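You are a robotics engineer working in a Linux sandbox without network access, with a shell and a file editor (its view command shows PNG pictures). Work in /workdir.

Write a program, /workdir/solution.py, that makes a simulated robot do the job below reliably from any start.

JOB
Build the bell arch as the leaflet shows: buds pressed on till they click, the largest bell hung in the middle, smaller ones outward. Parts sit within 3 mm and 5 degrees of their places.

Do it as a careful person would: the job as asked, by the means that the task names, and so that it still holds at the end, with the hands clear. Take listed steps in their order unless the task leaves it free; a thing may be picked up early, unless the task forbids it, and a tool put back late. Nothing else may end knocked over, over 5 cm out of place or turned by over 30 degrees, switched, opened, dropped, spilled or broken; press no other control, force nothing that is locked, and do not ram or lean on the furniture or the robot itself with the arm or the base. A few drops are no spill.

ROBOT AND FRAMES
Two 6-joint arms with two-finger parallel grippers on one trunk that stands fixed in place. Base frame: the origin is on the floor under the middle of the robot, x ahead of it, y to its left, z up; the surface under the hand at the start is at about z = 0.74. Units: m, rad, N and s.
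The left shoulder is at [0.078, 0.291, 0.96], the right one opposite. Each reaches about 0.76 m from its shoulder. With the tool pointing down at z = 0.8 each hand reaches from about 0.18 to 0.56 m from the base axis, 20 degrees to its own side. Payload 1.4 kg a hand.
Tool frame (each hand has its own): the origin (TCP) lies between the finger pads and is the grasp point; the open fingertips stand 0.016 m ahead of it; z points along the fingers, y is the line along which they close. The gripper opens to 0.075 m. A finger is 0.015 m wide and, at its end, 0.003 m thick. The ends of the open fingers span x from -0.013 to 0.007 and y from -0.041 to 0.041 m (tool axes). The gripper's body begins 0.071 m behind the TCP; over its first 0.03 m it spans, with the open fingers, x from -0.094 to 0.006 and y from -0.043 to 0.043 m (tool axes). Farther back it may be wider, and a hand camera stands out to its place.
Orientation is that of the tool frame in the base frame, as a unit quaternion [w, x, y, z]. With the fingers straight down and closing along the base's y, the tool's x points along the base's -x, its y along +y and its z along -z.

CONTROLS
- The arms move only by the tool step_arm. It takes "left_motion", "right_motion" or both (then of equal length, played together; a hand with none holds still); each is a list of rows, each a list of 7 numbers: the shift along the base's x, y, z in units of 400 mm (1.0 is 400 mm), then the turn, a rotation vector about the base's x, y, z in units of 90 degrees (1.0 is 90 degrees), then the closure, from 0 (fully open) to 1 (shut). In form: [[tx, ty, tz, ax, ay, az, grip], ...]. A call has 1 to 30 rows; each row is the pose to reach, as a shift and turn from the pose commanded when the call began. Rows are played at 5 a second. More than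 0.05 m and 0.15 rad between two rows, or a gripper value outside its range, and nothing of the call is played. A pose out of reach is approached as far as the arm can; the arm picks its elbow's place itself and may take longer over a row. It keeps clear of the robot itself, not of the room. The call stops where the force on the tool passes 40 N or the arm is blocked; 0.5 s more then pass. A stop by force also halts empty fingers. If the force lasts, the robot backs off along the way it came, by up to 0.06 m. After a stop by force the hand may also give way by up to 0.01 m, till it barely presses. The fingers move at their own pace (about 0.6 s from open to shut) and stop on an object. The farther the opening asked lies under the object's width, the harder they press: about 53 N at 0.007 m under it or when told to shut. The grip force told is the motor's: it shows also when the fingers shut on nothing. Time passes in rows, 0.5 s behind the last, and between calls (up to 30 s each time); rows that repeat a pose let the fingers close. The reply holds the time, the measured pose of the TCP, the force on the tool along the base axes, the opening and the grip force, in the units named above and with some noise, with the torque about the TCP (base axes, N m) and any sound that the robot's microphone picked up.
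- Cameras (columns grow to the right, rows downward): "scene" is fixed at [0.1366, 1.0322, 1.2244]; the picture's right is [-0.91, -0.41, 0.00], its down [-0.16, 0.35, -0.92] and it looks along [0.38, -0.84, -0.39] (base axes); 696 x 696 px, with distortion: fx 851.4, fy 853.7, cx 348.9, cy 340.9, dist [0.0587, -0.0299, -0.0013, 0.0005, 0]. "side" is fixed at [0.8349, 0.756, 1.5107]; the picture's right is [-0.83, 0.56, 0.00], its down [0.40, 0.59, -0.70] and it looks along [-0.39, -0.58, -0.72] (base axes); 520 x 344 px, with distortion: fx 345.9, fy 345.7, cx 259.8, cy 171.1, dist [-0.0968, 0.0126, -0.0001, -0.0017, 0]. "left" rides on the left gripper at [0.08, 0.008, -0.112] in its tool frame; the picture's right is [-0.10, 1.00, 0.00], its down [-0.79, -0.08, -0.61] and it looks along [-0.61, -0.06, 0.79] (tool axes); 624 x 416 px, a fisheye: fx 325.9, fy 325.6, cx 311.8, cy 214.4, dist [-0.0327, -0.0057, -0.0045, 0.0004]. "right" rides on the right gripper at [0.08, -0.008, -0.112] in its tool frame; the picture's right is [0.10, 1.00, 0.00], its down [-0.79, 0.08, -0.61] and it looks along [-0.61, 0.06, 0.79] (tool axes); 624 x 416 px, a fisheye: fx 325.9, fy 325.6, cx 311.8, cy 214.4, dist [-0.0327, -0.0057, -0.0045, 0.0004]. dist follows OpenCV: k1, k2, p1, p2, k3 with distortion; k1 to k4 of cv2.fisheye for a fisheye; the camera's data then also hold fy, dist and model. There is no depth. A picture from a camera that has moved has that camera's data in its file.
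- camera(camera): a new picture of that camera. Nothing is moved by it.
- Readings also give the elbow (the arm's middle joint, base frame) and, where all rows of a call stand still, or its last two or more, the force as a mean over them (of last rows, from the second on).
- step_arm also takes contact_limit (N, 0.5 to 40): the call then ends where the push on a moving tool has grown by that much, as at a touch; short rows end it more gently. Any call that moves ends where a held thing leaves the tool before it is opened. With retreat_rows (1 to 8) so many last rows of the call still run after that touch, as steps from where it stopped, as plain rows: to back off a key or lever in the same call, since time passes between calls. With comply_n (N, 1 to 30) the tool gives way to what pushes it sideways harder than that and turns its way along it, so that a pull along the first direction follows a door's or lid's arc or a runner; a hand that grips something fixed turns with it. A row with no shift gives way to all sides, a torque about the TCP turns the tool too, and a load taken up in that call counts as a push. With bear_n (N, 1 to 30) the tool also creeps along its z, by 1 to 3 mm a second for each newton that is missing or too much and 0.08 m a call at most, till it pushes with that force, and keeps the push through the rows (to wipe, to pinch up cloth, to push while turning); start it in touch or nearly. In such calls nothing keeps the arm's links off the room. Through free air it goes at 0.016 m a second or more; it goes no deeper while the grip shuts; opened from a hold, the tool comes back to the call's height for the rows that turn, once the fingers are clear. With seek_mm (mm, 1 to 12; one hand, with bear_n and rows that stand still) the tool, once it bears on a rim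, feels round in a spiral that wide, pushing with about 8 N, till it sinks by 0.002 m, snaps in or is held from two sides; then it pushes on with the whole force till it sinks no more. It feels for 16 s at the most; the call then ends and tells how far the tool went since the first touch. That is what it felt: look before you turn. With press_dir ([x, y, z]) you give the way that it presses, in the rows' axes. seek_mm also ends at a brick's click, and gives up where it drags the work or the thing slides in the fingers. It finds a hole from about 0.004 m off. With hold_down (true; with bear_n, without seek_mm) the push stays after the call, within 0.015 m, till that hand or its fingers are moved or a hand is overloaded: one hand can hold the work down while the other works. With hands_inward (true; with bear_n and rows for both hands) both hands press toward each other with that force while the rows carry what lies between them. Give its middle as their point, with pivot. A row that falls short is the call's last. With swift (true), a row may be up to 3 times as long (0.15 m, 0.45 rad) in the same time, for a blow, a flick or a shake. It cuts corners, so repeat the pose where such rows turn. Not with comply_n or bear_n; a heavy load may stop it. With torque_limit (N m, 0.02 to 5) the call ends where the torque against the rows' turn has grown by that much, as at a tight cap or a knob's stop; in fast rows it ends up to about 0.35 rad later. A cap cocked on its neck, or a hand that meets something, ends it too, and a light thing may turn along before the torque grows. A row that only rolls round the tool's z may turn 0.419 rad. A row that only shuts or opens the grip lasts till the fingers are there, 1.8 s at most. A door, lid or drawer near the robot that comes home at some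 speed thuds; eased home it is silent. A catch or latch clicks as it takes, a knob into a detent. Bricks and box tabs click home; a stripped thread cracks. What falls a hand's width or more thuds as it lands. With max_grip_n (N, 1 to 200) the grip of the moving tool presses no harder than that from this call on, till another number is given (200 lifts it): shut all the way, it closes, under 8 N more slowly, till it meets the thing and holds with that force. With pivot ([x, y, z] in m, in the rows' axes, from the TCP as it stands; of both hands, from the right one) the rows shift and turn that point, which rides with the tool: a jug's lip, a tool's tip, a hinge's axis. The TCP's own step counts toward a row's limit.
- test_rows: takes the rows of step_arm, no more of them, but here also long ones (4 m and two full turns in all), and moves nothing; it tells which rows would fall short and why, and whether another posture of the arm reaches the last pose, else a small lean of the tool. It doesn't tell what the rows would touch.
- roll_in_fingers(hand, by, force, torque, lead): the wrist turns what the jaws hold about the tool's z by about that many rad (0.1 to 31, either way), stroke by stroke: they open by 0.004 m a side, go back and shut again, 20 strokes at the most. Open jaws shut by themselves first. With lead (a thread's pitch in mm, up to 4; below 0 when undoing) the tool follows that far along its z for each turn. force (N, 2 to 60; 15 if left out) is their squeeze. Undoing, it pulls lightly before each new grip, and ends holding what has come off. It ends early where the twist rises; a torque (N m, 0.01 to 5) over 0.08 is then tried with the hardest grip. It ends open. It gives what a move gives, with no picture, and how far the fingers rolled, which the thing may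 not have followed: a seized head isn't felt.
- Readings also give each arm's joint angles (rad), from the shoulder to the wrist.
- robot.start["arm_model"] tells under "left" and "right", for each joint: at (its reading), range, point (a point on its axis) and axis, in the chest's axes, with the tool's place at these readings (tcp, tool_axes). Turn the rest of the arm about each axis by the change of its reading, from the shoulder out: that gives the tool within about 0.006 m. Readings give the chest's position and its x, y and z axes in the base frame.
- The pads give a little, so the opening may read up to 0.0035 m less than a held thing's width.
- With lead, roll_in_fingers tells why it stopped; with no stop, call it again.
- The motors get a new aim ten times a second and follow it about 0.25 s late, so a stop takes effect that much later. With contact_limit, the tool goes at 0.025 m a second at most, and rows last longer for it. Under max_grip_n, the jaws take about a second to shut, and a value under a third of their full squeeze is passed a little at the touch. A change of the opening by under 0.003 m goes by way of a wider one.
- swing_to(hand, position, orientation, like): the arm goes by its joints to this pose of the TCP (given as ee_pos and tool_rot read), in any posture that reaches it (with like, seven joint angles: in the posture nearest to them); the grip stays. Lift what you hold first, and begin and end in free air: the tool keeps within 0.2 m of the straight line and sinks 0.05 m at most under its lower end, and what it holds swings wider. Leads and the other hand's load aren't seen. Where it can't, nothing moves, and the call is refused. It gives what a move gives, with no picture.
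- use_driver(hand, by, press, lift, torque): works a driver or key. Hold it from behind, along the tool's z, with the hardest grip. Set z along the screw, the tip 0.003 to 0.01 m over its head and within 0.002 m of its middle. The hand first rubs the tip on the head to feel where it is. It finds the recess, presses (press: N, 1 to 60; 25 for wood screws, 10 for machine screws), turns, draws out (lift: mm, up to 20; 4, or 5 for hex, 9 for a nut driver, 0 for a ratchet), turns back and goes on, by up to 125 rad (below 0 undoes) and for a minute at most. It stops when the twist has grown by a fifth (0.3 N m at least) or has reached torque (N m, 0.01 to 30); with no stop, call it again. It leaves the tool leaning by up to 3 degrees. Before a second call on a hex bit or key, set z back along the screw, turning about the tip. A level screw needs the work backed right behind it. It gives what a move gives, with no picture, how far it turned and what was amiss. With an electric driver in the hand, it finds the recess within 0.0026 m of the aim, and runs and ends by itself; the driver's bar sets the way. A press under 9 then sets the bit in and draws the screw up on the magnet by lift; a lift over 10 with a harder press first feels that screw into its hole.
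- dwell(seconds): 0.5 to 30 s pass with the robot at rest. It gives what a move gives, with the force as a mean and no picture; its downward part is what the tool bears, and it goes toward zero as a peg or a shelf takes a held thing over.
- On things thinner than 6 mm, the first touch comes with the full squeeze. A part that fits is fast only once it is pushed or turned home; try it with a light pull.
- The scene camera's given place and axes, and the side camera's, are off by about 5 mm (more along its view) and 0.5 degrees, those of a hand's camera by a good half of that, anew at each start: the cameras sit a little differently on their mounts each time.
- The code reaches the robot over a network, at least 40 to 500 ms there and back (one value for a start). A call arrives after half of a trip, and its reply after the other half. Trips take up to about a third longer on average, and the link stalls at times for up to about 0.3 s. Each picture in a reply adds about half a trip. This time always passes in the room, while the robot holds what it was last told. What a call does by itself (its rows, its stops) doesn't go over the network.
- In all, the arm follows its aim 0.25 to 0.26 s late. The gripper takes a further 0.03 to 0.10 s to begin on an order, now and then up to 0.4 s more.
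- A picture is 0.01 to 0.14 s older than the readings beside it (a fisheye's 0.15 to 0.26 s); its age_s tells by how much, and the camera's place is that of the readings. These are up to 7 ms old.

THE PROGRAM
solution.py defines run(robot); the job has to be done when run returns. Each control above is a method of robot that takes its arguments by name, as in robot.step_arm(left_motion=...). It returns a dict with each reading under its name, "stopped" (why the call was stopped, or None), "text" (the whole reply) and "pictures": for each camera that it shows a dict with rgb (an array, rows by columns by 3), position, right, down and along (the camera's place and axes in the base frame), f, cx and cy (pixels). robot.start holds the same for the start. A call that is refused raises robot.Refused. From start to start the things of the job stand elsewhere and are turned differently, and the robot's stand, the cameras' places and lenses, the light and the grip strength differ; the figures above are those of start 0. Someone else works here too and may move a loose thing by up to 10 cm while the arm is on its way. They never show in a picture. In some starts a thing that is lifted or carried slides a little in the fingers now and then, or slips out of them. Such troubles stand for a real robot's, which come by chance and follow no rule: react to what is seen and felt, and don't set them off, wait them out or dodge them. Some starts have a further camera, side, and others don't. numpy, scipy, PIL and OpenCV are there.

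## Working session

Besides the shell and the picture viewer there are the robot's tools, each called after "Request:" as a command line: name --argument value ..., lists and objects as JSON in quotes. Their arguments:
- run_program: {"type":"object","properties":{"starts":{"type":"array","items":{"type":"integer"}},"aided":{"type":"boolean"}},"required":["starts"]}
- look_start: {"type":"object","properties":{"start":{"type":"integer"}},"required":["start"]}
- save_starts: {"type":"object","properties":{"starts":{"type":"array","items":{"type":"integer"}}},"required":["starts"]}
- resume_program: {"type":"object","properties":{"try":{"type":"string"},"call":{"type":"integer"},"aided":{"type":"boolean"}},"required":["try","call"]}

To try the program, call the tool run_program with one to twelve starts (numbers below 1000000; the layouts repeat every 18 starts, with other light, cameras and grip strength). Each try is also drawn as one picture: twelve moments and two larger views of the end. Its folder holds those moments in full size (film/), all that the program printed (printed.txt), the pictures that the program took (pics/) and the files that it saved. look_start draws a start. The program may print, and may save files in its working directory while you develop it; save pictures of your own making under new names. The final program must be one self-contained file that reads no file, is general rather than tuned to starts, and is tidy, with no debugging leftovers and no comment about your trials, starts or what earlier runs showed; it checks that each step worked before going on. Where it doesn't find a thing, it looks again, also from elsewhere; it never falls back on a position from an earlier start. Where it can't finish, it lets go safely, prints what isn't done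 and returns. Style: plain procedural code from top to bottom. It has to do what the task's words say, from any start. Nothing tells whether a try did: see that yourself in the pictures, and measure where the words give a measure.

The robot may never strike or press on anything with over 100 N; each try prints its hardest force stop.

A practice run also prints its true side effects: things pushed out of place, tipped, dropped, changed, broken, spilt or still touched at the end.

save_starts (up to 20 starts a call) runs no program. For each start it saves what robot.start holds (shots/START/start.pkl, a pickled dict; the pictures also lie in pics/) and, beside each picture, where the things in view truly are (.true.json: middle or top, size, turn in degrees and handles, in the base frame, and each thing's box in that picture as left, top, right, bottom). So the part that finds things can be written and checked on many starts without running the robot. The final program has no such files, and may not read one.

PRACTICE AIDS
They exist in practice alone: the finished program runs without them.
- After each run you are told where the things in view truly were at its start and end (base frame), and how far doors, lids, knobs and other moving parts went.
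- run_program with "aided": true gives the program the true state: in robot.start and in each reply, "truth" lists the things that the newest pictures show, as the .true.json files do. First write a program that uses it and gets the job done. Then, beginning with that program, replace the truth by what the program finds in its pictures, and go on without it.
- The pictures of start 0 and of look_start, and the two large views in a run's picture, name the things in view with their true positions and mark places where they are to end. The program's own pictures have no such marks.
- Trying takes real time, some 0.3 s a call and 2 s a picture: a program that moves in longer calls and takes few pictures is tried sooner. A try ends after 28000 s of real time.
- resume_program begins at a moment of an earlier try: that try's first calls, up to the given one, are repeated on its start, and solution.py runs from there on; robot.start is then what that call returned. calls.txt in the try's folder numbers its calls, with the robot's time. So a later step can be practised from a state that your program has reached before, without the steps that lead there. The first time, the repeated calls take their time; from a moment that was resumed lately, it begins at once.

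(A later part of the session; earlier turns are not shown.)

```bash
cd /workdir && cat src/70_plan.py src/75_search.py
```

```text
# ---------------------------------------------------------------- choosing grips and places

def blocks_of(kind):
    """Boxes and cylinders (middle, half sizes; in mm) that enclose a thing."""
    if kind in BELLS:
        radius, height = BELLS[kind]
        body = height - BELL_HEAD
        return [((0, 0, 0.1 * body), (radius, 0.1 * body)), ((0, 0, 0.35 * body), (0.83 * radius, 0.15 * body)),
                ((0, 0, 0.7 * body), (0.7 * radius, 0.2 * body)), ((0, 0, height - 13), (2, 11.3, 13))]
    return {"post": [((0, 0, 10), (7, 10)), ((0, 0, 82), (14.5, 63)), ((0, 0, 162), (5, 17))],
            "bud": [((0, 0, 14), (11, 14)), ((0, 0, 34), (6, 7))],
            "plinth": [((0, 0, 6.5), (50, 195, 6.5)), ((0, 0, 24), (44, 188, 11))],
            "lintel": [((0, 0, 11), (11, 185, 11)), ((6, 0, 33), (4, 134, 11)), ((6, 0, 52), (4, 30, 11))]
            + [((-30, k * HOOK_PITCH, 12.5), (20, 2, 5)) for k in range(-3, 4)],
            "leaflet": [((20, 0, 149), (20, LEAFLET[0] / 2, 149))]}[kind]


def solids_of(thing):
    """A thing's blocks, grown by a margin that is wider round what topples easily."""
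    T = thing.T @ frame(turn(1, np.arctan2(LEAFLET[1], LEAFLET[2]))) if thing.kind == "leaflet" else thing.T
    shaky = thing.kind == "post" and not thing.placed and T[2, 2] > 0.5
    margin = 0.008 if shaky else 0.004 if thing.kind == "leaflet" else 0.0 if thing.placed or thing.kind == "plinth" else 0.002
    return [solid(T, np.array(middle) * MM, np.array(half) * MM, margin) for middle, half in blocks_of(thing.kind)]


def ground_solids(job):
    blocks = [((0, 0, -9), (FELT_HALF[0] + 5, FELT_HALF[1] + 5, 9))]
    for x, y, length, width, height in (RIB, (*CUP[:3], *CUP[2:4])):
        blocks += [((x, side * y, height / 2), (length / 2, width / 2, height / 2)) for side in (-1, 1)]
    return ([solid(job.board, np.array(middle) * MM, np.array(half) * MM) for middle, half in blocks]
            + [solid(frame(), (0.6, 0, TABLE_TOP - 0.05), (0.6, 1.5, 0.05))])


def obstacles(job, arm, *ignored):
    return fixed_solids(arm.hand) + [part for thing in others(job, *ignored) for part in solids_of(thing)]


def new_grip(name, point, widths, tilt, headings, cost, depth=9.0, force=200.0):
    """A way to hold a thing: tool poses in its frame, all alike by the thing's symmetry."""
    R = tool_axes(np.array(headings) * DEG, tilt * DEG)
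    return SimpleNamespace(name=name, tilt=tilt, widths=np.array(widths) * MM, gap=(widths[1] + 15) * MM, cost=cost, force=force,
                           point=np.array(point) * MM, poses=frame(R, (point - R @ (-1.0, 0, depth)) * MM))


def grips_of(kind):
    round_about, sideways = np.arange(0, 360, 10), [*range(-135, -35, 7), *range(44, 150, 7)]
    if kind == "post":
        return ([new_grip("pin", (0, 0, 160), (6, 13), tilt, round_about, abs(tilt - 15) / 120 + 0.3 * (tilt < -20))
                 for tilt in (-65, -58, -52, -47, -43, -30, -15, 0, 10, 20, 27, 40, 50)]
                + [new_grip("belly", (0, 0, 48), (21, 31), tilt, round_about, 0.7, 10.0) for tilt in sideways])
    if kind == "bud":
        return ([new_grip("base", (0, 0, 13.5), (17, 25), tilt, round_about, abs(tilt - 30) / 100, 9.5) for tilt in range(-20, 60, 10)]
                + [new_grip("side", (0, 0, 10), (17, 25), tilt, round_about, 0.6, 11.0) for tilt in sideways])
    if kind == "lintel":
        return ([new_grip("crest", (6.3, 0, 45), (4, 11), tilt, [heading], 0.1 + abs(tilt) / 200, 5)
                 for heading in (90, -90) for tilt in (-15, 0, 15, 30)]
                + [new_grip("hooks", (-35, side * HOOK_PITCH / 2, 13), (43, 50), tilt, [heading], abs(tilt - best) / 100)
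                   for heading, best, tilts in ((0, 35, (20, 28, 35, 42, 50, 62, 75)), (180, 10, (-65, -50, 0, 8, 16, 24)))
                   for tilt in tilts for side in (-1, 1)])
    radius, height = BELLS[kind]
    ring, body = height - RING_RADIUS - RING_WIRE, height - BELL_HEAD
    return ([new_grip("ring", (0, 0, ring), (18, 26), tilt, (0, 180), abs(tilt - 35) / 150, 7, 20.0) for tilt in range(-20, 50, 10)]
            + [new_grip("skirt", (0, 0, 0.5 * body), (1.3 * radius - 3, 2 * radius + 3), tilt, (heading, heading + 180),
                        0.55 + abs(wrap(heading, 180)) / 300, 11.5, 20.0)
               for tilt in [-28, -20, 0, 15, 30] + sideways for heading in range(0, 180, 15)])


def clear_of_palm(grip, shape):
    """Whether a thing held like this stays clear of the gripper's body."""
    points = apply(inverse(grip.poses[0]), shape["skin"])
    return (np.linalg.norm(points[:, None] - HAND_BALLS[:, :3], axis=-1) - HAND_BALLS[:, 3]).min() > 0.005


def usable_grips(shapes):
    return {kind: [grip for grip in grips_of(kind) if clear_of_palm(grip, shapes[kind])] for kind in STEPS}


def rate(job, arm, ways, openings, solids):
    """A mark for each row of tool poses: higher with more room for the joints and the hand, -inf where it will not do."""
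    q = solve_joints(arm.base, ways)
    joints = joint_room(arm, q).min(1)
    marks = 0.5 * np.minimum(joints / 0.25, 1) - 0.1 * np.abs(q[..., 4:]).sum(2).max(1)
    stretch = np.maximum(STRETCHED - q[..., 2], 0)
    marks -= stretch[:, 0] + stretch.max(1)
    valid, least = np.flatnonzero(joints > 0.03), np.full(len(ways), 0.012)
    for stage in range(ways.shape[1]):
        centres, radii = arm_balls(arm, q[valid, stage], openings[valid])
        above = gaps(centres, radii - 0.003 * (radii < 0.0037) + 0.006 * (radii > 0.015), ground_solids(job)) > 0.001
        valid, centres = valid[above], centres[above]
        as_read = arm_balls(SimpleNamespace(base=arm_base(arm.hand)), q[valid, stage] - arm.offsets, openings[valid])
        least[valid] = np.min([least[valid], gaps(centres, radii, solids), gaps(*as_read, fixed_solids(arm.hand)) - 0.006], 0)
        valid = valid[least[valid] > 0.001]
    marks = np.where(np.isin(np.arange(len(ways)), valid), marks + least / 0.012, -np.inf)
    for hand, T in job.refused:
        if hand == arm.hand:
            marks -= 0.6 * (np.abs(ways[:, 0] - T)[:, :3].max(1) @ (1, 1, 1, 10) < 0.7)
    return marks


def best_of(job, marks_of, tools):
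    """The best mark that either arm has for any of these tool poses, with that arm and pose."""
    options = [(marks.max(), arm, tools[np.argmax(marks)]) for arm in job.arms.values() for marks in [marks_of(arm)]]
    return max(options, key=lambda option: option[0])


def backed(T, by=0.045):
    return T @ frame(p=(0, 0, -by))


def new_spot(T, approach, pitches=(0,), pivot=(0.0, 0.0, 0.0), **more):
    """Where a thing lies or is to go, the shifts that it comes by, and how far it may be pitched about pivot when let go."""
    return SimpleNamespace(**dict(dict(T=T, approach=np.array(approach), pitches=pitches, pivot=pivot, goal=False, cost=0.0), **more))


def pitched(job, kind, spot, tools, pitch):
    """Tool poses turned about their own y through the spot's pivot; a thing set down like that keeps its height."""
    pivot = apply(spot.T, spot.pivot)
    R = rotation(tools[:, :3, 1] * pitch * DEG)
    lift = 0.0 if spot.goal else job.shapes[kind]["spots"][:, 0].max() * abs(np.sin(pitch * DEG))
    return frame(R @ tools[:, :3, :3], pivot + lift * UP + (R @ (tools[:, :3, 3] - pivot)[..., None])[..., 0])


def in_sight(arm, tools, point):
    """The angle by which a point lies inside the picture of the hand's camera, for an array of tool poses."""
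    x, y, z = ((inverse(tools) @ np.r_[point, 1])[:, :3] - arm.mount[:3, 3]).T
    return np.minimum(25 * DEG - np.abs(np.arctan2(-x, z) - 26 * DEG), 45 * DEG - np.arctan2(np.abs(y), z))


def choices(job, thing, spot):
    """For each hand and grip in turn: the risk of using it at this spot, and the best tool pose and pitch."""
    grips = job.grips[thing.kind]
    owner = np.concatenate([[k] * len(grip.poses) for k, grip in enumerate(grips)] * len(spot.pitches))
    plain = spot.T @ np.concatenate([grip.poses for grip in grips])
    tools = np.concatenate([pitched(job, thing.kind, spot, plain, pitch) for pitch in spot.pitches])
    pitches, count = np.repeat(spot.pitches, len(plain)), 2 * len(grips)
    names, openings, costs = (np.array([getattr(grip, key) for grip in grips])[owner] for key in ("name", "gap", "cost"))
    found = SimpleNamespace(spot=spot, risks=np.full(count, np.inf), tools=np.zeros((count, 4, 4)), pitches=np.zeros(count))
    upright = (tools[:, 2, 2] < -0.45) & (np.abs(tools[:, 2, 1]) < 0.45)
    for first, arm in zip((0, len(grips)), job.arms.values()):
        sight = in_sight(arm, tools, apply(spot.T, spot.pivot))
        steep = unit((tools @ arm.mount)[:, :3, 3] - spot.T[:3, 3])[:, 2]
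        useful = (names != "crest") & (sight > 0) if spot.goal else upright
        for name in set(names[useful]):
            some = np.flatnonzero(useful & (names == name))
            own = solids_of(SimpleNamespace(kind="lintel", T=spot.T, placed=True))[:3] if name == "hooks" else []
            ways = np.stack([tools[some], backed(tools[some])] + [shifted(tools[some], by) for by in spot.approach], 1)
            marks = rate(job, arm, ways, openings[some], obstacles(job, arm, thing) + own)
            marks -= np.abs(pitches[some]) / 60 + spot.cost + costs[some]
            marks -= spot.goal * (np.maximum(0.4 - 3 * sight[some], 0) + (thing.kind == "post") * np.maximum(1.0 - 4 * steep[some], 0))
            marks -= spot.goal * {"side": 0.2, "skirt": 0.4, "rim": 0.4}.get(name, 0)
            order = np.argsort(marks)[np.isfinite(np.sort(marks))]
            keys = first + owner[some[order]]
            found.risks[keys], found.tools[keys], found.pitches[keys] = np.exp(-2 * marks[order]), tools[some[order]], pitches[some[order]]
    return found


def lying_at(T):
    """The spot from which a thing is lifted: straight up, or a little toward the robot if it does not stand."""
    return new_spot(T, [0.035 * UP - 0.012 * X_AXIS * (T[2, 2] < 0.9)])


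def add_rim_grips(job, bell):
    """For a lying bell that the usual grips can hardly reach: add the best pinches on its rim, a little askew if need be."""
    if choices(job, bell, lying_at(bell.T)).risks.min() < 1.5:
        return
    R = np.array([tool_axes(yaw * DEG, tilt * DEG, roll * DEG)
                  for yaw in range(-90, 91, 4) for tilt in range(20, 62, 2) for roll in range(-35, 36, 7)])
    R, radius = R[np.abs(R[:, :, 1] @ bell.T[:3, 2]) < 0.35], BELLS[bell.kind][0]
    tools = frame(R, apply(bell.T, 0.004 * UP) + 0.002 * UP - R @ (-0.001, 0, 0.0115))
    ways = np.stack([tools, backed(tools), shifted(tools, lying_at(bell.T).approach[0])], 1)
    for arm in job.arms.values():
        marks = rate(job, arm, ways, np.full(len(R), (2 * radius + 18) * MM), obstacles(job, arm, bell))
        marks -= 2 * np.abs(R[:, :, 1] @ bell.T[:3, 2])
        slants = np.round(R[:, 2, 1] / 0.12)
        for k in {np.argmax(np.where(slants == slant, marks, -np.inf)) for slant in np.unique(slants[np.isfinite(marks)])}:
            grip = new_grip("rim", (0, 0, 4), (1.5 * radius, 2 * radius + 3), 0, [0], 0.7, force=20.0)
            grip.poses = frame(turn(2, [0, np.pi])) @ inverse(bell.T) @ tools[k]
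            job.grips[bell.kind].append(grip)


def in_socket(plinth, slot):
    return plinth @ frame(p=np.array([SOCKET_X, slot * SPAN, 35 - ENTRY["post"]]) * MM)


def places_of(job, kind):
    """The places of this kind of part in the arch, by their slots."""
    plinth = things_of(job, "plinth")[0].T
    shoulders = {post.slot: apply(post.T, SHOULDER * MM * UP) for post in things_of(job, "post") if post.placed}
    if kind == "post":
        spots = [new_spot(in_socket(plinth, slot), [0.026 * UP, 0.05 * UP], slot=slot) for slot in (-1, 1)]
    elif kind == "lintel":
        span = shoulders[1] - shoulders[-1]
        axes = np.array([unit(np.cross(span, UP)), unit(span), np.cross(unit(np.cross(span, UP)), unit(span))]).T
        spots = [new_spot(frame(axes, shoulders[-1] + span / 2), [0.047 * UP], slot=0)]
    elif kind == "bud":
        spots = [new_spot(frame(plinth[:3, :3], shoulders[slot] + BAR[1] * MM * UP), [0.027 * UP], slot=slot) for slot in (-1, 1)]
    else:
        lintel, ring = things_of(job, "lintel")[0].T, (BELLS[kind][1] - 2 * RING_WIRE) * MM * UP
        axes, number = turn(2, yaw_of(lintel)), list(BELLS).index(kind)
        way = np.array([(0, 0, 5), (-4, 0, 9.5), (-17, 0, 11.4), (-25, 0, 11.4)]) * MM @ axes.T
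        spots = [new_spot(frame(axes, apply(lintel, np.array([HOOK[2][0], slot * HOOK_PITCH, HUNG_RING]) * MM) - ring),
                          way, (0, -12, 12, -24, 24, -34, 34), ring, slot=slot) for slot in sorted({-number, number})]
    return {spot.slot: SimpleNamespace(**dict(vars(spot), goal=True)) for spot in spots}


def goals_of(job, kind):
    taken = [thing.slot for thing in things_of(job, kind) if thing.placed]
    return [spot for slot, spot in places_of(job, kind).items() if slot not in taken]


def goal_choices(job, thing):
    return [choices(job, thing, spot) for spot in goals_of(job, thing.kind)]


def resting_spots(job, thing, near):
    """Free places on the felt or the plinth to put a thing down, those in the open and close to near first."""
    kind, skin = thing.kind, job.shapes[thing.kind]["skin"]
    plinth = things_of(job, "plinth")[0]
    places = [apply(job.board, (x, y, 0)) for x in np.arange(-0.12, 0.13, 0.04) for y in np.arange(-0.39, 0.4, 0.06)]
    places += [apply(plinth.T, (x, y, 0.035)) for x in (-0.022, 0.0) for y in (-0.1, -0.05, 0, 0.05, 0.1) if not job.reserved]
    if kind == "lintel":
        turns = [turn(2, yaw_of(plinth.T) + (yaw + flip) * DEG) for yaw in (0, 22, -22) for flip in (0, 180)]
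    else:
        standing = range(0, 180, 30) if kind in BELLS else [0]
        lying = turn(1, (105 if kind in BELLS else 90) * DEG)
        rolled = turn(2, np.arctan2(thing.T[2, 1], -thing.T[2, 0]) * (kind in BELLS and thing.T[2, 2] < 0.5))
        turns = [turn(2, yaw * DEG) for yaw in standing] + [turn(2, yaw * DEG) @ lying @ rolled for yaw in range(0, 360, 30)]
    tipped = np.array([0, -0.4, 0.4, -0.75, 0.75, -1, 1]) * STEADY_TILT.get(kind, 0)
    around = [part for other in others(job, thing, plinth) for part in solids_of(other)] + fixed_solids("left") + job.reserved
    room = gaps(np.array(places)[:, None] + 0.02 * UP, 0.0, around + solids_of(plinth), 0.08)
    for k in np.argsort(np.linalg.norm((places - near)[:, :2], axis=1) - 3 * room):
        place = places[k]
        solids = around + ground_solids(job)[1:-1] + solids_of(plinth) * bool(place[2] < FELT_TOP + 0.01)
        for R in turns:
            T = frame(R, place - R @ (MIDDLE[kind] * MM * UP) * [1, 1, 0] - (skin @ R[2]).min() * UP)
            points, stands = apply(T, skin), R[2, 2] > 0.9
            low = points[(points[:, 2] < place[2] + 0.002) & (np.linalg.norm(points - place, axis=1) < 0.07)]
            level = np.all(np.abs(ground_height(job, low) - place[2]) < 0.005) and np.all(on_board(job, low, -0.012 if stands else -0.04))
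            raised = points + np.maximum(place[2] + 0.008 - points[:, 2:], 0) * UP
            if level and (stands or place[2] < FELT_TOP + 0.01) and gaps(raised[None], 0.0, solids)[0] > 0.006:
                cost = 0.7 * (kind == "post") if stands else 0.2
                yield new_spot(shifted(T, 0.001 * UP), [0.025 * UP], np.unique(tipped * stands), cost=cost)


def safest_move(job, thing, take, goals, stops):
    """The first pick and place of the least risky way to a goal. stops lists the choices to leave and to retake at each resting place."""
    leaves = goals + [leave for leave, _ in stops]
    risks = np.array([leave.risks + 0.1 * np.linalg.norm((leave.spot.T - thing.T)[:3, 3]) for leave in leaves])
    retakes = np.array([retake.risks + 0.04 + 0.05 * thing.moves for _, retake in stops]).reshape(-1, risks.shape[1])
    after = np.r_[np.zeros(len(goals)), np.full(len(stops), np.inf)]
    for _ in range(4):
        after[len(goals):] = (retakes + (risks + after[:, None]).min(0)).min(1)
    total = take.risks + risks + after[:, None] + 100 * job.early * (after[:, None] == 0)
    place, key = np.unravel_index(np.argmin(total), total.shape)
    hand, number = divmod(key, len(job.grips[thing.kind]))
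    return SimpleNamespace(thing=thing, hand=HANDS[hand], grip=job.grips[thing.kind][number], take=take.tools[key], spot=leaves[place].spot,
                           leave=leaves[place].tools[key], pitch=leaves[place].pitches[key], risk=total[place, key])


def plan_route(job, thing, take, goals):
    """Weigh more and more resting places till a way is safe enough. Returns its first move, or None."""
    stops, move = [], safest_move(job, thing, take, goals, [])
    for spot in resting_spots(job, thing, 0.6 * goals[0].spot.T[:3, 3] + 0.4 * thing.T[:3, 3]):
        if move.risk < 0.45 + 0.005 * len(stops) or len(stops) > 500 or np.isinf(take.risks.min()):
            break
        stops.append((choices(job, thing, spot), choices(job, thing, lying_at(spot.T))))
        move = safest_move(job, thing, take, goals, stops)
    return move if move.risk < 100 else None


def plan_move(job, kind):
    """The next pick and place on the way of a part of this kind into the arch, or None."""
    options = [(thing, choices(job, thing, lying_at(thing.T)), goal_choices(job, thing))
               for thing in things_of(job, kind) if not thing.placed]
    options.sort(key=lambda option: safest_move(job, *option, []).risk)
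    return next(filter(None, (plan_route(job, *option) for option in options)), None)


def when_due(job, kind):
    """The job with the arch added as it will stand when this kind of part is next."""
    future = SimpleNamespace(**dict(vars(job), early=True, reserved=solids_of(things_of(job, "plinth")[0])))
    for earlier in STEPS[:STEPS.index(kind)]:
        added = [SimpleNamespace(kind=earlier, T=spot.T, placed=True, slot=spot.slot) for spot in goals_of(future, earlier)]
        future.things = added + future.things
    return future


def plan_fetch(job):
    """A move that brings out early a part that the arch would shut in, or None."""
    for thing in (thing for thing in job.things if thing.kind in STEPS[2:] and not thing.placed and thing.moves < 2):
        future = when_due(job, thing.kind)
        take, later = (choices(world, thing, lying_at(thing.T)) for world in (job, future))
        if later.risks.min() > take.risks.min() + 0.25:
            move = plan_route(future, thing, take, goal_choices(future, thing))
            if move:
                return move
    return None


# ---------------------------------------------------------------- getting about, and searching

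SURVEY = {"left": [(0.27, 0.20, 1.0, -15, 0), (0.45, 0.27, 0.99, -65, 8), (0.42, 0.36, 0.99, 0, 32), (0.40, 0.45, 0.99, 75, 10),
                   (0.36, 0.54, 0.99, -30, 10), (0.27, 0.44, 1.0, 10, 0), (0.22, 0.57, 0.99, 25, 0)],
          "right": [(0.27, -0.07, 0.99, 15, 0), (0.39, -0.08, 0.99, 75, 12), (0.42, -0.16, 0.99, 10, 30), (0.44, -0.22, 0.99, -60, 12),
                    (0.43, -0.40, 0.99, 55, 8), (0.28, -0.24, 1.0, -10, 0), (0.26, -0.4, 1.0, -5, 0)]}


def load_of(job, arm):
    if arm.held is None:
        return None
    skin = apply(arm.grasp, job.shapes[arm.held.kind]["skin"])
    return np.c_[skin, np.full(len(skin), 0.002)]


def travel(job, arm, T):
    """Take the tool to T on a clear way."""
    goal = solve_joints(arm.base, T)
    if joint_room(arm, goal) < 0:
        return False
    other = other_arm(job, arm)
    centres, radii = arm_balls(other, posture(other)[None], other.opening)
    solids = (obstacles(job, arm, arm.held) + ground_solids(job)
              + [solid(frame(), centre, (0, 0), radius + 0.015) for centre, radius in zip(centres[0], radii) if radius > 0.011])
    for _ in range(2):
        ways = (plan_path(arm, posture(arm), goal, solids, max(arm.opening, arm.asked), load_of(job, arm), margin)
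                for margin in (0.03, 0.018, 0.008))
        corners = next(filter(None, ways), None)
        if corners is None or play(job, arm, timed(arm, corners, 1.0 if arm.held is None else 0.6) + [goal]):
            return corners is not None
        if arm.held is not None:
            set_fingers(job, arm, 0.0)
            if not holds(arm):
                break
    return False


def park(job, arm):
    T = frame(tool_axes(SIDE[arm.hand] * 45 * DEG, 15 * DEG), (0.22, SIDE[arm.hand] * 0.49, 1.02))
    return np.linalg.norm((pose(arm) - T)[:3, 3]) < 0.03 or travel(job, arm, T)


def survey(job):
    """Pictures of the whole table from high enough to pass over everything."""
    views = []
    for hand in HANDS:
        arm = job.arms[hand]
        for x, y, z, yaw, tilt in SURVEY[hand]:
            q = solve_joints(arm_base(hand), frame(tool_axes(yaw * DEG, tilt * DEG), (x, y, z)))
            play(job, arm, timed(arm, [posture(arm), q]) + [q])
            views.append(take_view(job, arm))
    return views


def look_at(job, point, earlier, distance=0.27, thing=None):
    """A new picture of a point or a thing there, from where nothing hides it and unlike the earlier ones; or None."""
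    R = np.array([tool_axes(yaw * DEG, tilt * DEG) for yaw in range(-105, 106, 15) for tilt in (-15, 0, 15, 30, 45)])
    rays, options = [unit(view["T"][:3, 3] - point) for view in earlier], []
    for arm in job.arms.values():
        tools = np.concatenate([frame(R, point - R @ (arm.mount[:3, 3] + far * unit((-forward, 0, 1))))
                                for far in (distance, 1.25 * distance, 1.6 * distance) for forward in (0.3, 0.55)])
        eyes = (tools @ arm.mount)[:, :3, 3]
        solids = obstacles(job, arm)
        marks = rate(job, arm, np.stack([tools, shifted(tools, -0.03 * UP)], 1), np.full(len(tools), FULL_OPENING), solids)
        sight = point + unit(eyes - point)[:, None] * np.arange(0.02 if thing else 0.05, distance, 0.008)[:, None]
        marks -= (gaps(sight, 0.0, obstacles(job, arm, thing)) < 0.008) + 3 * np.linalg.norm(eyes - point, axis=1)
        marks -= 0.3 * np.linalg.norm(tools[:, :3, 3] - pose(arm)[:3, 3], axis=1)
        marks -= 3 * np.max([np.maximum(unit(eyes - point) @ ray, 0.7) for ray in rays] + [np.full(len(eyes), 0.7)], 0)
        marks[tools[:, 2, 3] < job.safe_height] = -np.inf
        options += [(marks[k], arm, tools[k]) for k in np.argsort(-marks)[:3] if np.isfinite(marks[k])]
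    for _, arm, T in sorted(options, key=lambda option: -option[0]):
        arm.asked = FULL_OPENING
        if park(job, other_arm(job, arm)) and travel(job, arm, T):
            return take_view(job, arm)
    return None


def search(job, kind, near=None):
    """Look for a missing thing of this kind: round the place where it was last, then all over the table."""
    job.safe_height = 1.0 if "plinth" in missing(job) else 0.975 if "post" in missing(job) else 0.9 if "lintel" in missing(job) else 0.86
    rounds = [] if near is None else [[near] * 2, [near + 0.09 * way for way in circle(1, 4)[0]]]
    rounds += [[apply(job.board, (x, y, 0)) for x in (-0.1, 0.2)] for y in (0, 0.2, -0.2, 0.4, -0.4, 0.55, -0.55)] * 2
    views, count = [], len(things_of(job, kind))
    for points in rounds:
        for point in points:
            view = look_at(job, np.r_[point[:2], FELT_TOP + 0.01], views[-4:])
            views += [view] if view else []
        find_things(job, views[-6:])
        if len(things_of(job, kind)) > count:
            break
    job.safe_height = 0.86
    return len(things_of(job, kind)) > count


def lose(job, thing):
    """Forget where a thing is, and search for it."""
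    job.things, job.lost = others(job, thing), thing
    return search(job, thing.kind, middle_of(thing))
```

```bash
cd /workdir && cat src/80_skills.py | head -260
```

```text
# ---------------------------------------------------------------- keeping things in sight

def refit(job, thing, views, shift=0.004):
    """Fit a loose thing anew where it is believed to lie. False if it is not there."""
    if thing.kind in ("plinth", "lintel"):
        found = match_shape(job, thing, thing.T, views, [shift, shift, 0.0015, 0.01, 0.02, 0.02], (14, 7, 4, 2), 150, 4.0)
    else:
        found = settled_match(job, thing, thing.T, views, shift, (14, 7, 4, 2), 150)
        found = polish(job, thing, found, views) if found["match"] > 0.25 and len(views) == 1 else found
        unturned = match_shape(job, thing, thing.T, views, np.minimum(resting_spread(thing.T, shift), 0.02), (14, 7, 4, 2), 150)
        found = unturned if thing.T[2, 2] < 0.9 and unturned["match"] > found["match"] - 0.08 else found
    if found["match"] < 0.3 or found["count"] < 25:
        return False
    flipped = thing.kind in BELLS and thing.T[:3, 1] @ found["T"][:3, 1] < 0
    thing.T = found["T"] @ frame(turn(2, np.pi * flipped))
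    return True


def holds(arm):
    return arm.opening > arm.least_opening


def fit_held(job, arm, view):
    """Update where the held thing sits in the fingers, allowing for a slip. False if it is neither there nor screened."""
    thing, back, first = arm.held, inverse(arm.mount), arm.first_grasp
    pivot = inverse(first)[:3, 3]
    targets = [(view, job.shapes[thing.kind], screens(job, view, thing))]
    spin = 0.15 * np.abs(first[:3, 2]) * (thing.kind in BELLS)
    tries = []
    for slack, reaches in ((1, (6, 4, 2, 2)), (3, (14, 7, 3, 2)), (8, (36, 16, 8, 4, 2))):
        spread = np.r_[0.0006 * slack, 0.0005, 0.0006 * slack, np.array([0.02, 0.03 * slack, 0.02]) + spin]
        found = fit(targets, lambda x: [back @ nudged(first, x, pivot)], spread, reaches=reaches, guesses=100 * slack)
        tries.append(dict(found, match=found["match"] - 0.04 * (slack > 1), slipped=slack > 1))
    found = best_match(tries)
    if not holds(arm) or found["match"] < 0.27 or tries[0]["count"] < 30:
        return holds(arm) and tries[0]["count"] < 30
    arm.grasp = nudged(first, found["x"], pivot)
    arm.first_grasp = arm.grasp if found["slipped"] else first
    thing.T = pose(arm) @ arm.grasp
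    return True


def arch_parts(job, *kinds):
    return [thing for thing in job.things if (thing.placed or thing.kind == "plinth") and thing.kind in (kinds or KIT)]


def fit_body(job, view, body, riders, point, spread, searches=((1, (10, 6, 3, 2)), (4, (32, 12, 6, 3, 2)))):
    """Fit some things as one body that turns about this point, and move its riders along. False if it is not seen there."""
    centre, back = frame(p=point), inverse(view["T"])
    targets = [(view, job.shapes[thing.kind], screens(job, view, thing)) for thing in body]

    def change(x):
        return nudged(centre, x) @ inverse(centre)

    tries = [fit(targets, lambda x: back @ change(x) @ np.array([thing.T for thing in body]), slack * np.array(spread),
                 reaches=reaches, guesses=150 * slack) for slack, reaches in searches]
    found = tries[-1] if tries[-1]["match"] > tries[0]["match"] + 0.04 else tries[0]
    if found["match"] < 0.33 or found["count"] < 40:
        return False
    for thing in riders:
        thing.T = change(found["x"]) @ thing.T
    return True


def fit_support(job, view, kind, point):
    """Update the pose of what a part of this kind is to sit on. The posts have some play, and the lintel may lean."""
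    if kind in BELLS:
        return fit_body(job, view, arch_parts(job, "lintel"), arch_parts(job, "lintel", "bud", *BELLS), point,
                        [0.002, 0.002, 0.0015, 0.006, 0.02, 0.008])
    plinth, posts = things_of(job, "plinth")[0], arch_parts(job, "post")
    for post in posts:
        post.T = in_socket(plinth.T, post.slot)
    wood = arch_parts(job, "plinth", "post", "lintel")
    if not fit_body(job, view, wood, arch_parts(job), point, [0.002, 0.002, 0.001, 0.004, 0.004, 0.008]):
        return False
    for post in posts * (kind != "post"):
        fit_body(job, view, [post], [post], post.T[:3, 3], [0.0003, 0.0003, 1e-5, 1e-4, 1e-4, 1e-4], [(1, (3, 2))])
    return True


def seated(job, thing, view):
    """Whether the picture shows a part at its place in the arch."""
    if not fit_support(job, view, thing.kind, middle_of(thing)):
        return False
    spot = places_of(job, thing.kind)[thing.slot]
    thing.T = spot.T
    spread = [0.003, 0.003, 0.002, 0.2, 0.2, 0.2] if thing.kind in BELLS else [0.0015] * 3 + [0.01] * 3
    found = match_shape(job, thing, spot.T, [view], spread, (12, 6, 3, 2), 200)
    miss = misfit(spot.T, found["T"], spot.pivot)
    print("  check", thing.kind, round(found["match"], 2), found["count"], miss[:3] * 1000, miss[3:] / DEG)
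    return found["match"] > 0.33 and found["count"] > 30 and np.linalg.norm(miss[:2]) < 0.009 and abs(miss[2]) < 0.005


def confirm(job, thing, views):
    """Whether one of these views, or else of four new ones, shows a part at its place."""
    if any(seated(job, thing, view) for view in views if in_picture(view, pixels_of(view, middle_of(thing)))):
        return True
    for count in range(4):
        views += filter(None, [look_at(job, middle_of(thing), views[len(views) - count:], 0.22, thing)])
        if views and seated(job, thing, views[-1]):
            return True
    return False


def check_placed(job, thing, views):
    """A part that no picture shows at its place is searched for. If it lies nowhere else either, it stays in doubt."""
    thing.seen = confirm(job, thing, views)
    if not thing.seen and not lose(job, thing):
        job.things.append(thing)
    thing.placed = True


# ---------------------------------------------------------------- taking and leaving

PROBES = ((0, 0), (-1, 0), (1, 0), (-2, 0), (2, 0), (0, 0), (0, 1), (0, -1), (-3, 0), (3, 0), (1, 1), (-1, -1), (1, -1), (-1, 1))


def let_go(job, arm, wider=0.014):
    """Open the fingers and draw them back."""
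    if arm.held is not None:
        arm.held.T = pose(arm) @ arm.grasp
    arm.held = None
    set_fingers(job, arm, min(arm.opening + wider, FULL_OPENING), max_grip_n=200)
    glide(job, arm, backed(pose(arm)), 0.012)


def lookout(job, arm, thing, tool):
    """A pose above the grip from which the thing can be seen with the fingers well clear of it."""
    tools = np.array([shifted(backed(tool, back), rise * UP) for back, rise in ((0.07, 0.01), (0.06, 0.0), (0.045, 0.0))])
    marks = rate(job, arm, tools[:, None], np.full(len(tools), arm.asked), obstacles(job, arm, thing))
    return tools[np.argmax(np.minimum(marks, 0.8))]


def look_round(job, point):
    """Look anew at the loose parts near a point, since one of them may have been moved."""
    view = look_at(job, point, [], 0.3)
    for thing in job.things if view else []:
        if thing.kind in STEPS and not thing.placed and np.linalg.norm(middle_of(thing) - point) < 0.2 and not refit(job, thing, [view]):
            lose(job, thing)


def reach(job, arm, T, tolerance):
    """Take the tool straight to T. False if something holds it up."""
    if glide(job, arm, T, 0.01) and np.linalg.norm(misfit(pose(arm), T)[:3]) < 0.017:
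        settle(job, arm, T, tolerance)
    print("  reach", misfit(pose(arm), T)[:3] * 1000, arm.force) if np.linalg.norm(misfit(pose(arm), T)[:3]) > 0.006 else 0
    return np.linalg.norm(misfit(pose(arm), T)[:3]) < 0.011


def approach(job, arm, move):
    """Bring the open fingers from the lookout round a thing, going by pictures. Returns the tool's aim, or None."""
    thing, planned, above, views = move.thing, move.thing.T, pose(arm), []
    for back, shift in ((0.03, 0.004), (0.012, 0.002), (0.0, 0.0)):
        views += [take_view(job, arm)] if shift else []
        seen = not shift or refit(job, thing, views, shift)
        change, tool = misfit(planned, thing.T, move.grip.point), thing.T @ inverse(planned) @ move.take
        if len(views) == 1 and (np.linalg.norm(change[:3]) > 0.008 or np.linalg.norm(change[3:]) > 0.25):
            return None
        if not (seen and reach(job, arm, backed(tool, back), 0.003 if back else 0.0012)):
            break
    else:
        return tool
    glide(job, arm, above, 0.012)
    job.refused.append((move.hand, move.take))
    print("  blocked" if seen else "  unseen")
    if seen:
        look_round(job, middle_of(thing))
    elif thing.placed:
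        check_placed(job, thing, views)
    else:
        lose(job, thing)
    return None


def take(job, move):
    """Close the fingers on a thing. False if that has to be planned anew."""
    arm, thing, grip = job.arms[move.hand], move.thing, move.grip
    arm.asked = grip.gap
    if not (park(job, other_arm(job, arm)) and travel(job, arm, lookout(job, arm, thing, move.take))):
        job.refused.append((move.hand, move.take))
        return False
    tool = approach(job, arm, move)
    if tool is None:
        return False
    set_fingers(job, arm, 0.0, max_grip_n=grip.force)
    print("  take", misfit(pose(arm), tool)[:3] * 1000, round(arm.opening * 1000, 1))
    move.origin, move.take = thing.T, pose(arm)
    if not grip.widths[0] < arm.opening + 0.001 < grip.widths[1]:
        let_go(job, arm, grip.gap - arm.opening)
        job.refused.append((move.hand, move.take))
        return False
    grasp = inverse(pose(arm)) @ thing.T
    arm.held, arm.grasp, arm.least_opening = thing, shifted(grasp, (0, -apply(grasp, grip.point)[1], 0)), 0.5 * grip.widths[0] - 0.001
    arm.first_grasp, arm.heard, thing.moves = arm.grasp, "", thing.moves + 1
    return True


def spot_now(job, move):
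    return places_of(job, move.thing.kind)[move.spot.slot] if move.spot.goal else move.spot


def key_points(arm, spot):
    """The points of the held thing that have to be exact, in the tool's frame."""
    return apply(arm.grasp, [SPAN * MM * Y_AXIS, -SPAN * MM * Y_AXIS] if arm.held.kind == "lintel" else [spot.pivot])


def aim_for(job, arm, move):
    """The tool's pose in which the held thing is at its spot."""
    kind, spot = move.thing.kind, spot_now(job, move)
    tool = spot.T @ inverse(move.spot.T) @ move.leave
    held = tool @ arm.grasp
    if kind == "lintel" and not move.pitch:
        tool = spot.T @ inverse(arm.grasp)
    elif kind in BELLS and spot.goal:
        tool = frame(turn(2, 0.6 * wrap(np.arctan2(*(spot.T[:3, :2].T @ held[:3, 1])), np.pi))) @ tool
    elif not move.pitch:
        tool = frame(rotation(np.cross(held[:3, 2], spot.T[:3, 2]))) @ tool
    tool = shifted(tool, apply(spot.T, spot.pivot) - apply(tool @ arm.grasp, spot.pivot))
    skin = job.shapes[kind]["spots"]
    return shifted(tool, (not spot.goal) * (apply(spot.T, skin)[:, 2].min() - apply(tool @ arm.grasp, skin)[:, 2].min()) * UP)


def line_up(job, arm, move, by, tolerance, hover=None):
    """Bring the held thing to its goal shifted by so much, going by pictures of both. Returns the tool's aim, or None."""
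    tool = shifted(aim_for(job, arm, move), by)
    for _ in range(3):
        settle(job, arm, tool, max(tolerance, 0.001), key_points(arm, move.spot), hover)
        view, spot = take_view(job, arm), spot_now(job, move)
        if clicked(arm) or not (fit_held(job, arm, view) and fit_support(job, view, arm.held.kind, apply(spot.T, spot.pivot))):
            return None
        before, tool = tool, shifted(aim_for(job, arm, move), by)
        if joint_room(arm, solve_joints(arm.base, tool)) < 0:
            return None
        if max(np.linalg.norm(misfit(before, tool, point)[:3]) for point in key_points(arm, move.spot)) < max(0.003, 2 * tolerance):
            break
    settle(job, arm, tool, tolerance, key_points(arm, move.spot), hover)
    return tool if holds(arm) else None


def enter(job, arm, tool, points):
    """Lower the held part from over the pose where it begins to enter till it is well in. False if it catches."""
    depth, slack = (0.012, 0.005) if arm.held.kind == "lintel" else (0.007, 0.003)
    for _ in range(3):
        sink(job, arm, points.mean(0), max(height_over(arm, tool, points.mean(0)[None]) + depth, 0.002))
        if height_over(arm, tool, points) < slack - depth or clicked(arm):
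            return True
    return False


def press_on(job, arm):
    """Press the held bud straight down, a little harder each time, till it clicks; then ease off. False if it does not click."""
    start, point = pose(arm), arm.grasp[None, :3, 3]
    for push in (0.005, 0.005, 0.006, 0.007, 0.008, 0.008, 0.008):
        if not clicked(arm):
            glide(job, arm, shifted(start, (height_over(arm, start, point) - push) * UP), 0.003, touching=True)
            print("  press", misfit(pose(arm), start, point[0])[:3] * 1000, arm.force, arm.heard.split())
    play(job, arm, [posture(arm)])
    return clicked(arm)
```

```bash
cd /workdir && cat src/80_skills.py | tail -n +261; cat src/90_main.py
```

```text
def push_home(job, arm, tool, points):
    """Push a post or the lintel, once it has entered, down to its seat. False if it sticks on the way."""
    height = height_over(arm, tool, points)
    for _ in range(5):
        glide(job, arm, shifted(tool, max(height - 0.014, -0.004) * UP), 0.004, touching=True)
        before, height = height, height_over(arm, tool, points)
        print("  home", round(height * 1000, 1), misfit(pose(arm), tool, points.mean(0))[:3] * 1000, arm.force)
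        if before < 0.01 and height < 0.002 or height > before - 0.002:
            break
    return height < 0.008


def lower_onto(job, arm, move):
    """Lower the held part into its hole or onto its pins. Where it catches, lift it and try beside.

    The camera judges distance least well, and sees a post held low down from the side nearer than it is.
    """
    entry = ENTRY[arm.held.kind] * MM
    if line_up(job, arm, move, move.spot.approach[-1], 0.003) is None:
        return False
    nearer = 2 * (move.grip.name == "belly" and move.grip.tilt > 0)
    for ahead, aside in PROBES:
        across = unit(pose(arm)[:3, 1] * [1, 1, 0])
        beside = 0.001 * aside * across + 0.0012 * (ahead - nearer) * np.cross(across, UP)
        tool = line_up(job, arm, move, entry * UP + beside, 0.0003, 0.007)
        if tool is None or clicked(arm):
            return clicked(arm)
        points, home = key_points(arm, move.spot), shifted(tool, -entry * UP)
        entered = enter(job, arm, tool, points)
        print("  lower", ahead, aside, entered, misfit(pose(arm), tool, points.mean(0))[:3] * 1000, arm.force, arm.heard.split())
        if entered and arm.held.kind == "bud" and press_on(job, arm):
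            return True
        if entered and arm.held.kind != "bud" and push_home(job, arm, home, points) and is_down(job, arm, move):
            return True
        glide(job, arm, shifted(tool, 0.007 * UP), 0.005)
    return False


def is_down(job, arm, move):
    """Whether a picture agrees that the held part has gone down, rather than having slid up in the fingers."""
    view, spot = take_view(job, arm), spot_now(job, move)
    if holds(arm) and fit_held(job, arm, view):
        fit_support(job, view, arm.held.kind, spot.T[:3, 3])
    height = height_over(arm, spot_now(job, move).T @ inverse(arm.grasp), key_points(arm, spot))
    print("  down", round(height * 1000, 1))
    return height < (0.007 if arm.held.kind == "lintel" else 0.01)


def hang(job, arm, move):
    """Pass the held bell's ring over the hook's tip and down into its dip. Where a picture does not show it there, go back and try anew."""
    for _ in range(3):
        way = spot_now(job, move).approach[::-1]
        tool = line_up(job, arm, move, way[0], 0.0015)
        if tool is None:
            return False
        for by in way[1:] - way[0]:
            glide(job, arm, shifted(tool, by), 0.005)
            print("  glide", misfit(pose(arm), shifted(tool, by), key_points(arm, move.spot)[0])[:3] * 1000)
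            if not holds(arm):
                return False
            settle(job, arm, shifted(tool, by), 0.002, key_points(arm, move.spot))
        view = take_view(job, arm)
        fit_held(job, arm, view)
        fit_support(job, view, arm.held.kind, middle_of(arm.held))
        ahead, aside, above = apply(inverse(spot_now(job, move).T) @ pose(arm) @ arm.grasp, move.spot.pivot) - move.spot.pivot
        print("  hang", np.array([ahead, aside, above]) * 1000)
        if holds(arm) and ahead > -0.005 and abs(aside) < 0.004 and -0.004 < above < 0.012:
            return True
        for by in way[-2::-1] - way[0]:
            glide(job, arm, shifted(tool, by), 0.005)
    return False


def set_down(job, arm, move):
    """Put the held thing at a resting place and see how it has settled. False if it did not get there."""
    if not travel(job, arm, shifted(aim_for(job, arm, move), 0.025 * UP)):
        return False
    fit_held(job, arm, take_view(job, arm))
    tool = aim_for(job, arm, move)
    tool = shifted(tool, max(FELT_TOP + 0.006 - (apply(tool, HAND_BALLS[:, :3])[:, 2] - HAND_BALLS[:, 3]).min(), 0) * UP)
    glide(job, arm, shifted(tool, 0.008 * UP))
    settle(job, arm, shifted(tool, 0.008 * UP), 0.003, [TCP, arm.grasp[:3, 3]])
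    if not holds(arm):
        return False
    glide(job, arm, shifted(tool, -0.003 * UP), 0.004)
    let_go(job, arm, move.grip.gap - arm.opening)
    beside = middle_of(move.thing) - apply(move.spot.T, MIDDLE[move.thing.kind] * MM * UP)
    move.thing.T = shifted(move.spot.T, beside * [1, 1, 0] * (not move.pitch))
    if not refit(job, move.thing, [take_view(job, arm)], 0.006):
        lose(job, move.thing)
    return True


def check_goal(job, arm, move):
    """Check on a part that has left the fingers at its goal."""
    move.thing.T, move.thing.slot = spot_now(job, move).T, move.spot.slot
    check_placed(job, move.thing, [take_view(job, arm)])


def put_in(job, arm, move):
    """Bring the held part into the arch and let it go there. False if it is still in the hand or was lost on the way."""
    thing, start = move.thing, move.spot.approach[-1]
    if not (travel(job, arm, shifted(aim_for(job, arm, move), start)) and (hang if thing.kind in BELLS else lower_onto)(job, arm, move)):
        return False
    let_go(job, arm, 0.012)
    check_goal(job, arm, move)
    return True


def loose_buds(job):
    """How many of the buds on the arch were heard to pop and have not clicked again."""
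    return max(len(arch_parts(job, "bud")) - job.clicks, 0)


def press_buds(job):
    """While a bud is loose, grip each in turn and press it."""
    for bud in arch_parts(job, "bud") * 2:
        if loose_buds(job) and any(bud is thing for thing in job.things):
            options, clicks = choices(job, bud, places_of(job, "bud")[bud.slot]), job.clicks
            move = safest_move(job, bud, options, [options], [])
            if move.risk < 100 and take(job, move):
                if job.clicks <= clicks:
                    press_on(job, job.arms[move.hand])
                print("  pressed", job.clicks)
                let_go(job, job.arms[move.hand], 0.012)


def find_arch(job):
    """Look at the plinth anew. If it has been moved, search for it and take the parts on it along."""
    plinth = things_of(job, "plinth")[0]
    view = look_at(job, middle_of(plinth), [])
    if view is None or fit_support(job, view, "post", middle_of(plinth)):
        return
    if not lose(job, plinth):
        job.things.append(plinth)
    for thing in arch_parts(job, *STEPS):
        thing.T = things_of(job, "plinth")[0].T @ inverse(plinth.T) @ thing.T


def do_move(job, move):
    """One pick and place. A thing that cannot be left as planned goes back to where it lay."""
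    arm, thing = job.arms[move.hand], move.thing
    if not take(job, move):
        return
    glide(job, arm, shifted(pose(arm), lying_at(thing.T).approach[0]))
    if fit_held(job, arm, take_view(job, arm)) and (put_in if move.spot.goal else set_down)(job, arm, move):
        return
    set_fingers(job, arm, 0.0)
    print("  failed", arm.opening, arm.heard.split())
    back = SimpleNamespace(**dict(vars(move), spot=new_spot(move.origin, []), leave=move.take, pitch=0))
    if holds(arm):
        job.refused.append((move.hand, move.leave))
    if not any(holds(arm) and set_down(job, arm, back) for _ in range(2)):
        let_go(job, arm, 0.03)
        if move.spot.goal and np.linalg.norm((thing.T - spot_now(job, move).T)[:3, 3]) < 0.045 and "thud" not in arm.heard:
            check_goal(job, arm, move)
        else:
            lose(job, thing)
    if move.spot.goal:
        find_arch(job)


# ---------------------------------------------------------------- setting the arch upright

TIPPED, BEFORE_CREST, OVER_CREST = np.array([(13, 0, 0), (-24, 0, 0), (-24, 0, 30)]) * MM


def upright_lintel(plinth, x=(0.0, 0.0, 0.0)):
    """The lintel's pose over the plinth when the arch leans, twists and sways by so much."""
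    return (plinth @ frame(turn(1, x[0]) @ turn(2, x[1]), np.array([SOCKET_X, 0, 35]) * MM)
            @ frame(p=(0, x[2], (SHOULDER - ENTRY["post"]) * MM)))


def fit_lean(job, view):
    """Update the plinth and what stands on it. Returns how far the lintel lies off its place."""
    plinth, lintel, back = things_of(job, "plinth")[0], things_of(job, "lintel")[0], inverse(view["T"])

    def place(x):
        return np.array([nudged(plinth.T, x), upright_lintel(nudged(plinth.T, x), x[6:])])

    found = fit([(view, job.shapes[thing.kind], screens(job, view, thing)) for thing in (plinth, lintel)], lambda x: back @ place(x),
                [0.003, 0.003, 0.002, 0.005, 0.005, 0.008, 0.03, 0.01, 0.001], reaches=(20, 10, 5, 3, 2), guesses=400)
    if found["match"] > 0.33:
        change = place(found["x"])[1] @ inverse(lintel.T)
        for thing in arch_parts(job, "lintel", "bud", *BELLS):
            thing.T = change @ thing.T
        plinth.T = place(found["x"])[0]
    print("  lean", round(found["match"], 2), found["x"][6:] * [1 / DEG, 1 / DEG, 1000])
    return (lintel.T - upright_lintel(plinth.T))[:3, 3]


def crest_push(job):
    """The mark, arm and tool pose (in the plinth's frame) that are best for touching the upright crest with the shut fingertips."""
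    plinth = things_of(job, "plinth")[0]
    R = plinth.T[:3, :3].T @ np.array([tool_axes(yaw * DEG, tilt * DEG) for yaw in range(-60, 61, 10) for tilt in range(0, 46, 5)])
    tips = np.vstack([job.shapes[finger]["spots"] for finger in ("finger_a", "finger_b")]) @ R.transpose(0, 2, 1)
    lowest = tips[..., 2].min(1)
    foremost = np.where(tips[..., 2] < lowest[:, None] + 0.018, tips[..., 0], -1).max(1)
    local = upright_lintel(frame()) @ frame(R, np.array([CREST_X[0], 18, 37]) * MM - np.c_[foremost, 0.016 * R[:, 1, 2], lowest])
    ways = np.stack([plinth.T @ shifted(local, by) for by in (TIPPED, BEFORE_CREST, OVER_CREST)], 1)
    solids = obstacles(job, job.arms["left"], *things_of(job, "lintel"))
    return best_of(job, lambda arm: rate(job, arm, ways, np.zeros(len(R)), solids) - np.abs(R[:, 0, 1]) + 0.5 * R[:, 0, 2], local)


def straighten(job):
    """Tip the arch back as far as its play allows and ease it forward again: so its pegs come to bear on the backs of their holes."""
    plinth, (mark, arm, local) = things_of(job, "plinth")[0], crest_push(job)
    arm.asked = 0.0
    print("  crest", mark, arm.hand, local[:3, 2])
    if np.isinf(mark) or not (park(job, other_arm(job, arm)) and travel(job, arm, plinth.T @ shifted(local, OVER_CREST))):
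        return
    fit_lean(job, take_view(job, arm))
    clear, back = plinth.T @ shifted(local, BEFORE_CREST), plinth.T @ shifted(local, TIPPED)
    glide(job, arm, clear)
    settle(job, arm, clear, 0.002)
    for step in (0.002, 0.002, 0.001):
        glide(job, arm, back, step, touching=True)
    print("  pushed", misfit(pose(arm), back)[:3] * 1000, arm.force)
    fit_lean(job, take_view(job, arm))
    glide(job, arm, clear, 0.0008)
    glide(job, arm, backed(clear), 0.012)


def set_upright(job):
    """The posts have play in their sockets, so the bells' weight can leave the arch leaning. Returns the last view of it, in a list."""
    plinth = things_of(job, "plinth")[0]
    for _ in range(3):
        straighten(job)
        view = look_at(job, apply(plinth.T, 0.11 * UP), [], 0.3)
        job.lean = abs(fit_lean(job, view) @ plinth.T[:3, 0]) if view else np.inf
        if job.lean < 0.002:
            break
    return [view] if view else []


# ---------------------------------------------------------------- the job

STEPS = ("post", "lintel", "bud", "large", "medium", "small", "tiny")


def prepare(robot):
    """Look the table over, find the arms' errors and find the things. Returns all that is known, or None if the board is not found."""
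    shapes, arms = make_shapes(), {hand: new_arm(robot.start, hand) for hand in HANDS}
    job = SimpleNamespace(robot=robot, arms=arms, shapes=shapes, grips=usable_grips(shapes), things=[], refused=[], reserved=[],
                          lost=None, early=False, lean=np.inf, tows=0, clicks=0, safe_height=0.86)
    for _ in range(3):
        views = survey(job)
        for arm in job.arms.values():
            calibrate_mount(arm, [view for view in views if view["hand"] == arm.hand])
        if calibrate_arms(job, views):
            find_leaflet(job, views)
            find_things(job, views)
            return job
    return None


def left_to_do(job):
    return [kind for kind in STEPS if len(arch_parts(job, kind)) < KIT[kind]]


def next_move(job, kind):
    for thing in (thing for thing in job.things if thing.kind in STEPS and not thing.placed):
        depth = depth_in_ground(job, thing.kind, thing.T)
        thing.T = shifted(thing.T, depth * (0 < depth < 0.005) * UP)
        if thing.kind in BELLS and thing.T[2, 2] < 0.9:
            add_rim_grips(job, thing)
    return (kind in STEPS[:2] and plan_fetch(job)) or plan_move(job, kind)


def put_all_in(job, kind):
    """One step of the leaflet. False if it cannot be finished."""
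    doubts = 0
    for _ in range(30):
        if not arch_parts(job, "post") and not bring_plinth(job):
            break
        loose = [thing for thing in things_of(job, kind) if not thing.placed]
        if kind not in left_to_do(job) or doubts > 1 or not (loose or search(job, kind)):
            break
        move = next_move(job, kind)
        if move:
            do_move(job, move)
        elif loose:
            print("no move", kind)
            doubts += 1
            lose(job, loose[0])
    return kind not in left_to_do(job)


def build_arch(job):
    """Take the steps in their order, and hang anew any bell that the last look does not find at its place."""
    if not all(search(job, kind) for kind in ("plinth", "post") if kind in missing(job)):
        return
    for _ in range(3):
        for kind in STEPS:
            if not put_all_in(job, kind):
                return
            press_buds(job)
        views = set_upright(job)
        for thing in arch_parts(job, *BELLS):
            check_placed(job, thing, views)
        if not left_to_do(job) and not loose_buds(job):
            return


def run(robot):
    job = prepare(robot)
    if job is None:
        print("Not done: the board was not found, so nothing was built")
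        return
    build_arch(job)
    for arm in job.arms.values():
        park(job, arm)
    for kind in left_to_do(job):
        print("Not done:", KIT[kind] - len(arch_parts(job, kind)), "of", KIT[kind], kind)
    for thing in arch_parts(job, *STEPS):
        if not thing.seen:
            print("Not done: a", thing.kind, "was not seen at its place")
    if loose_buds(job):
        print("Not done: a bud came loose and did not click again")
    if job.lean > 0.003:
        print("Not done: the arch was not seen to stand upright")
```

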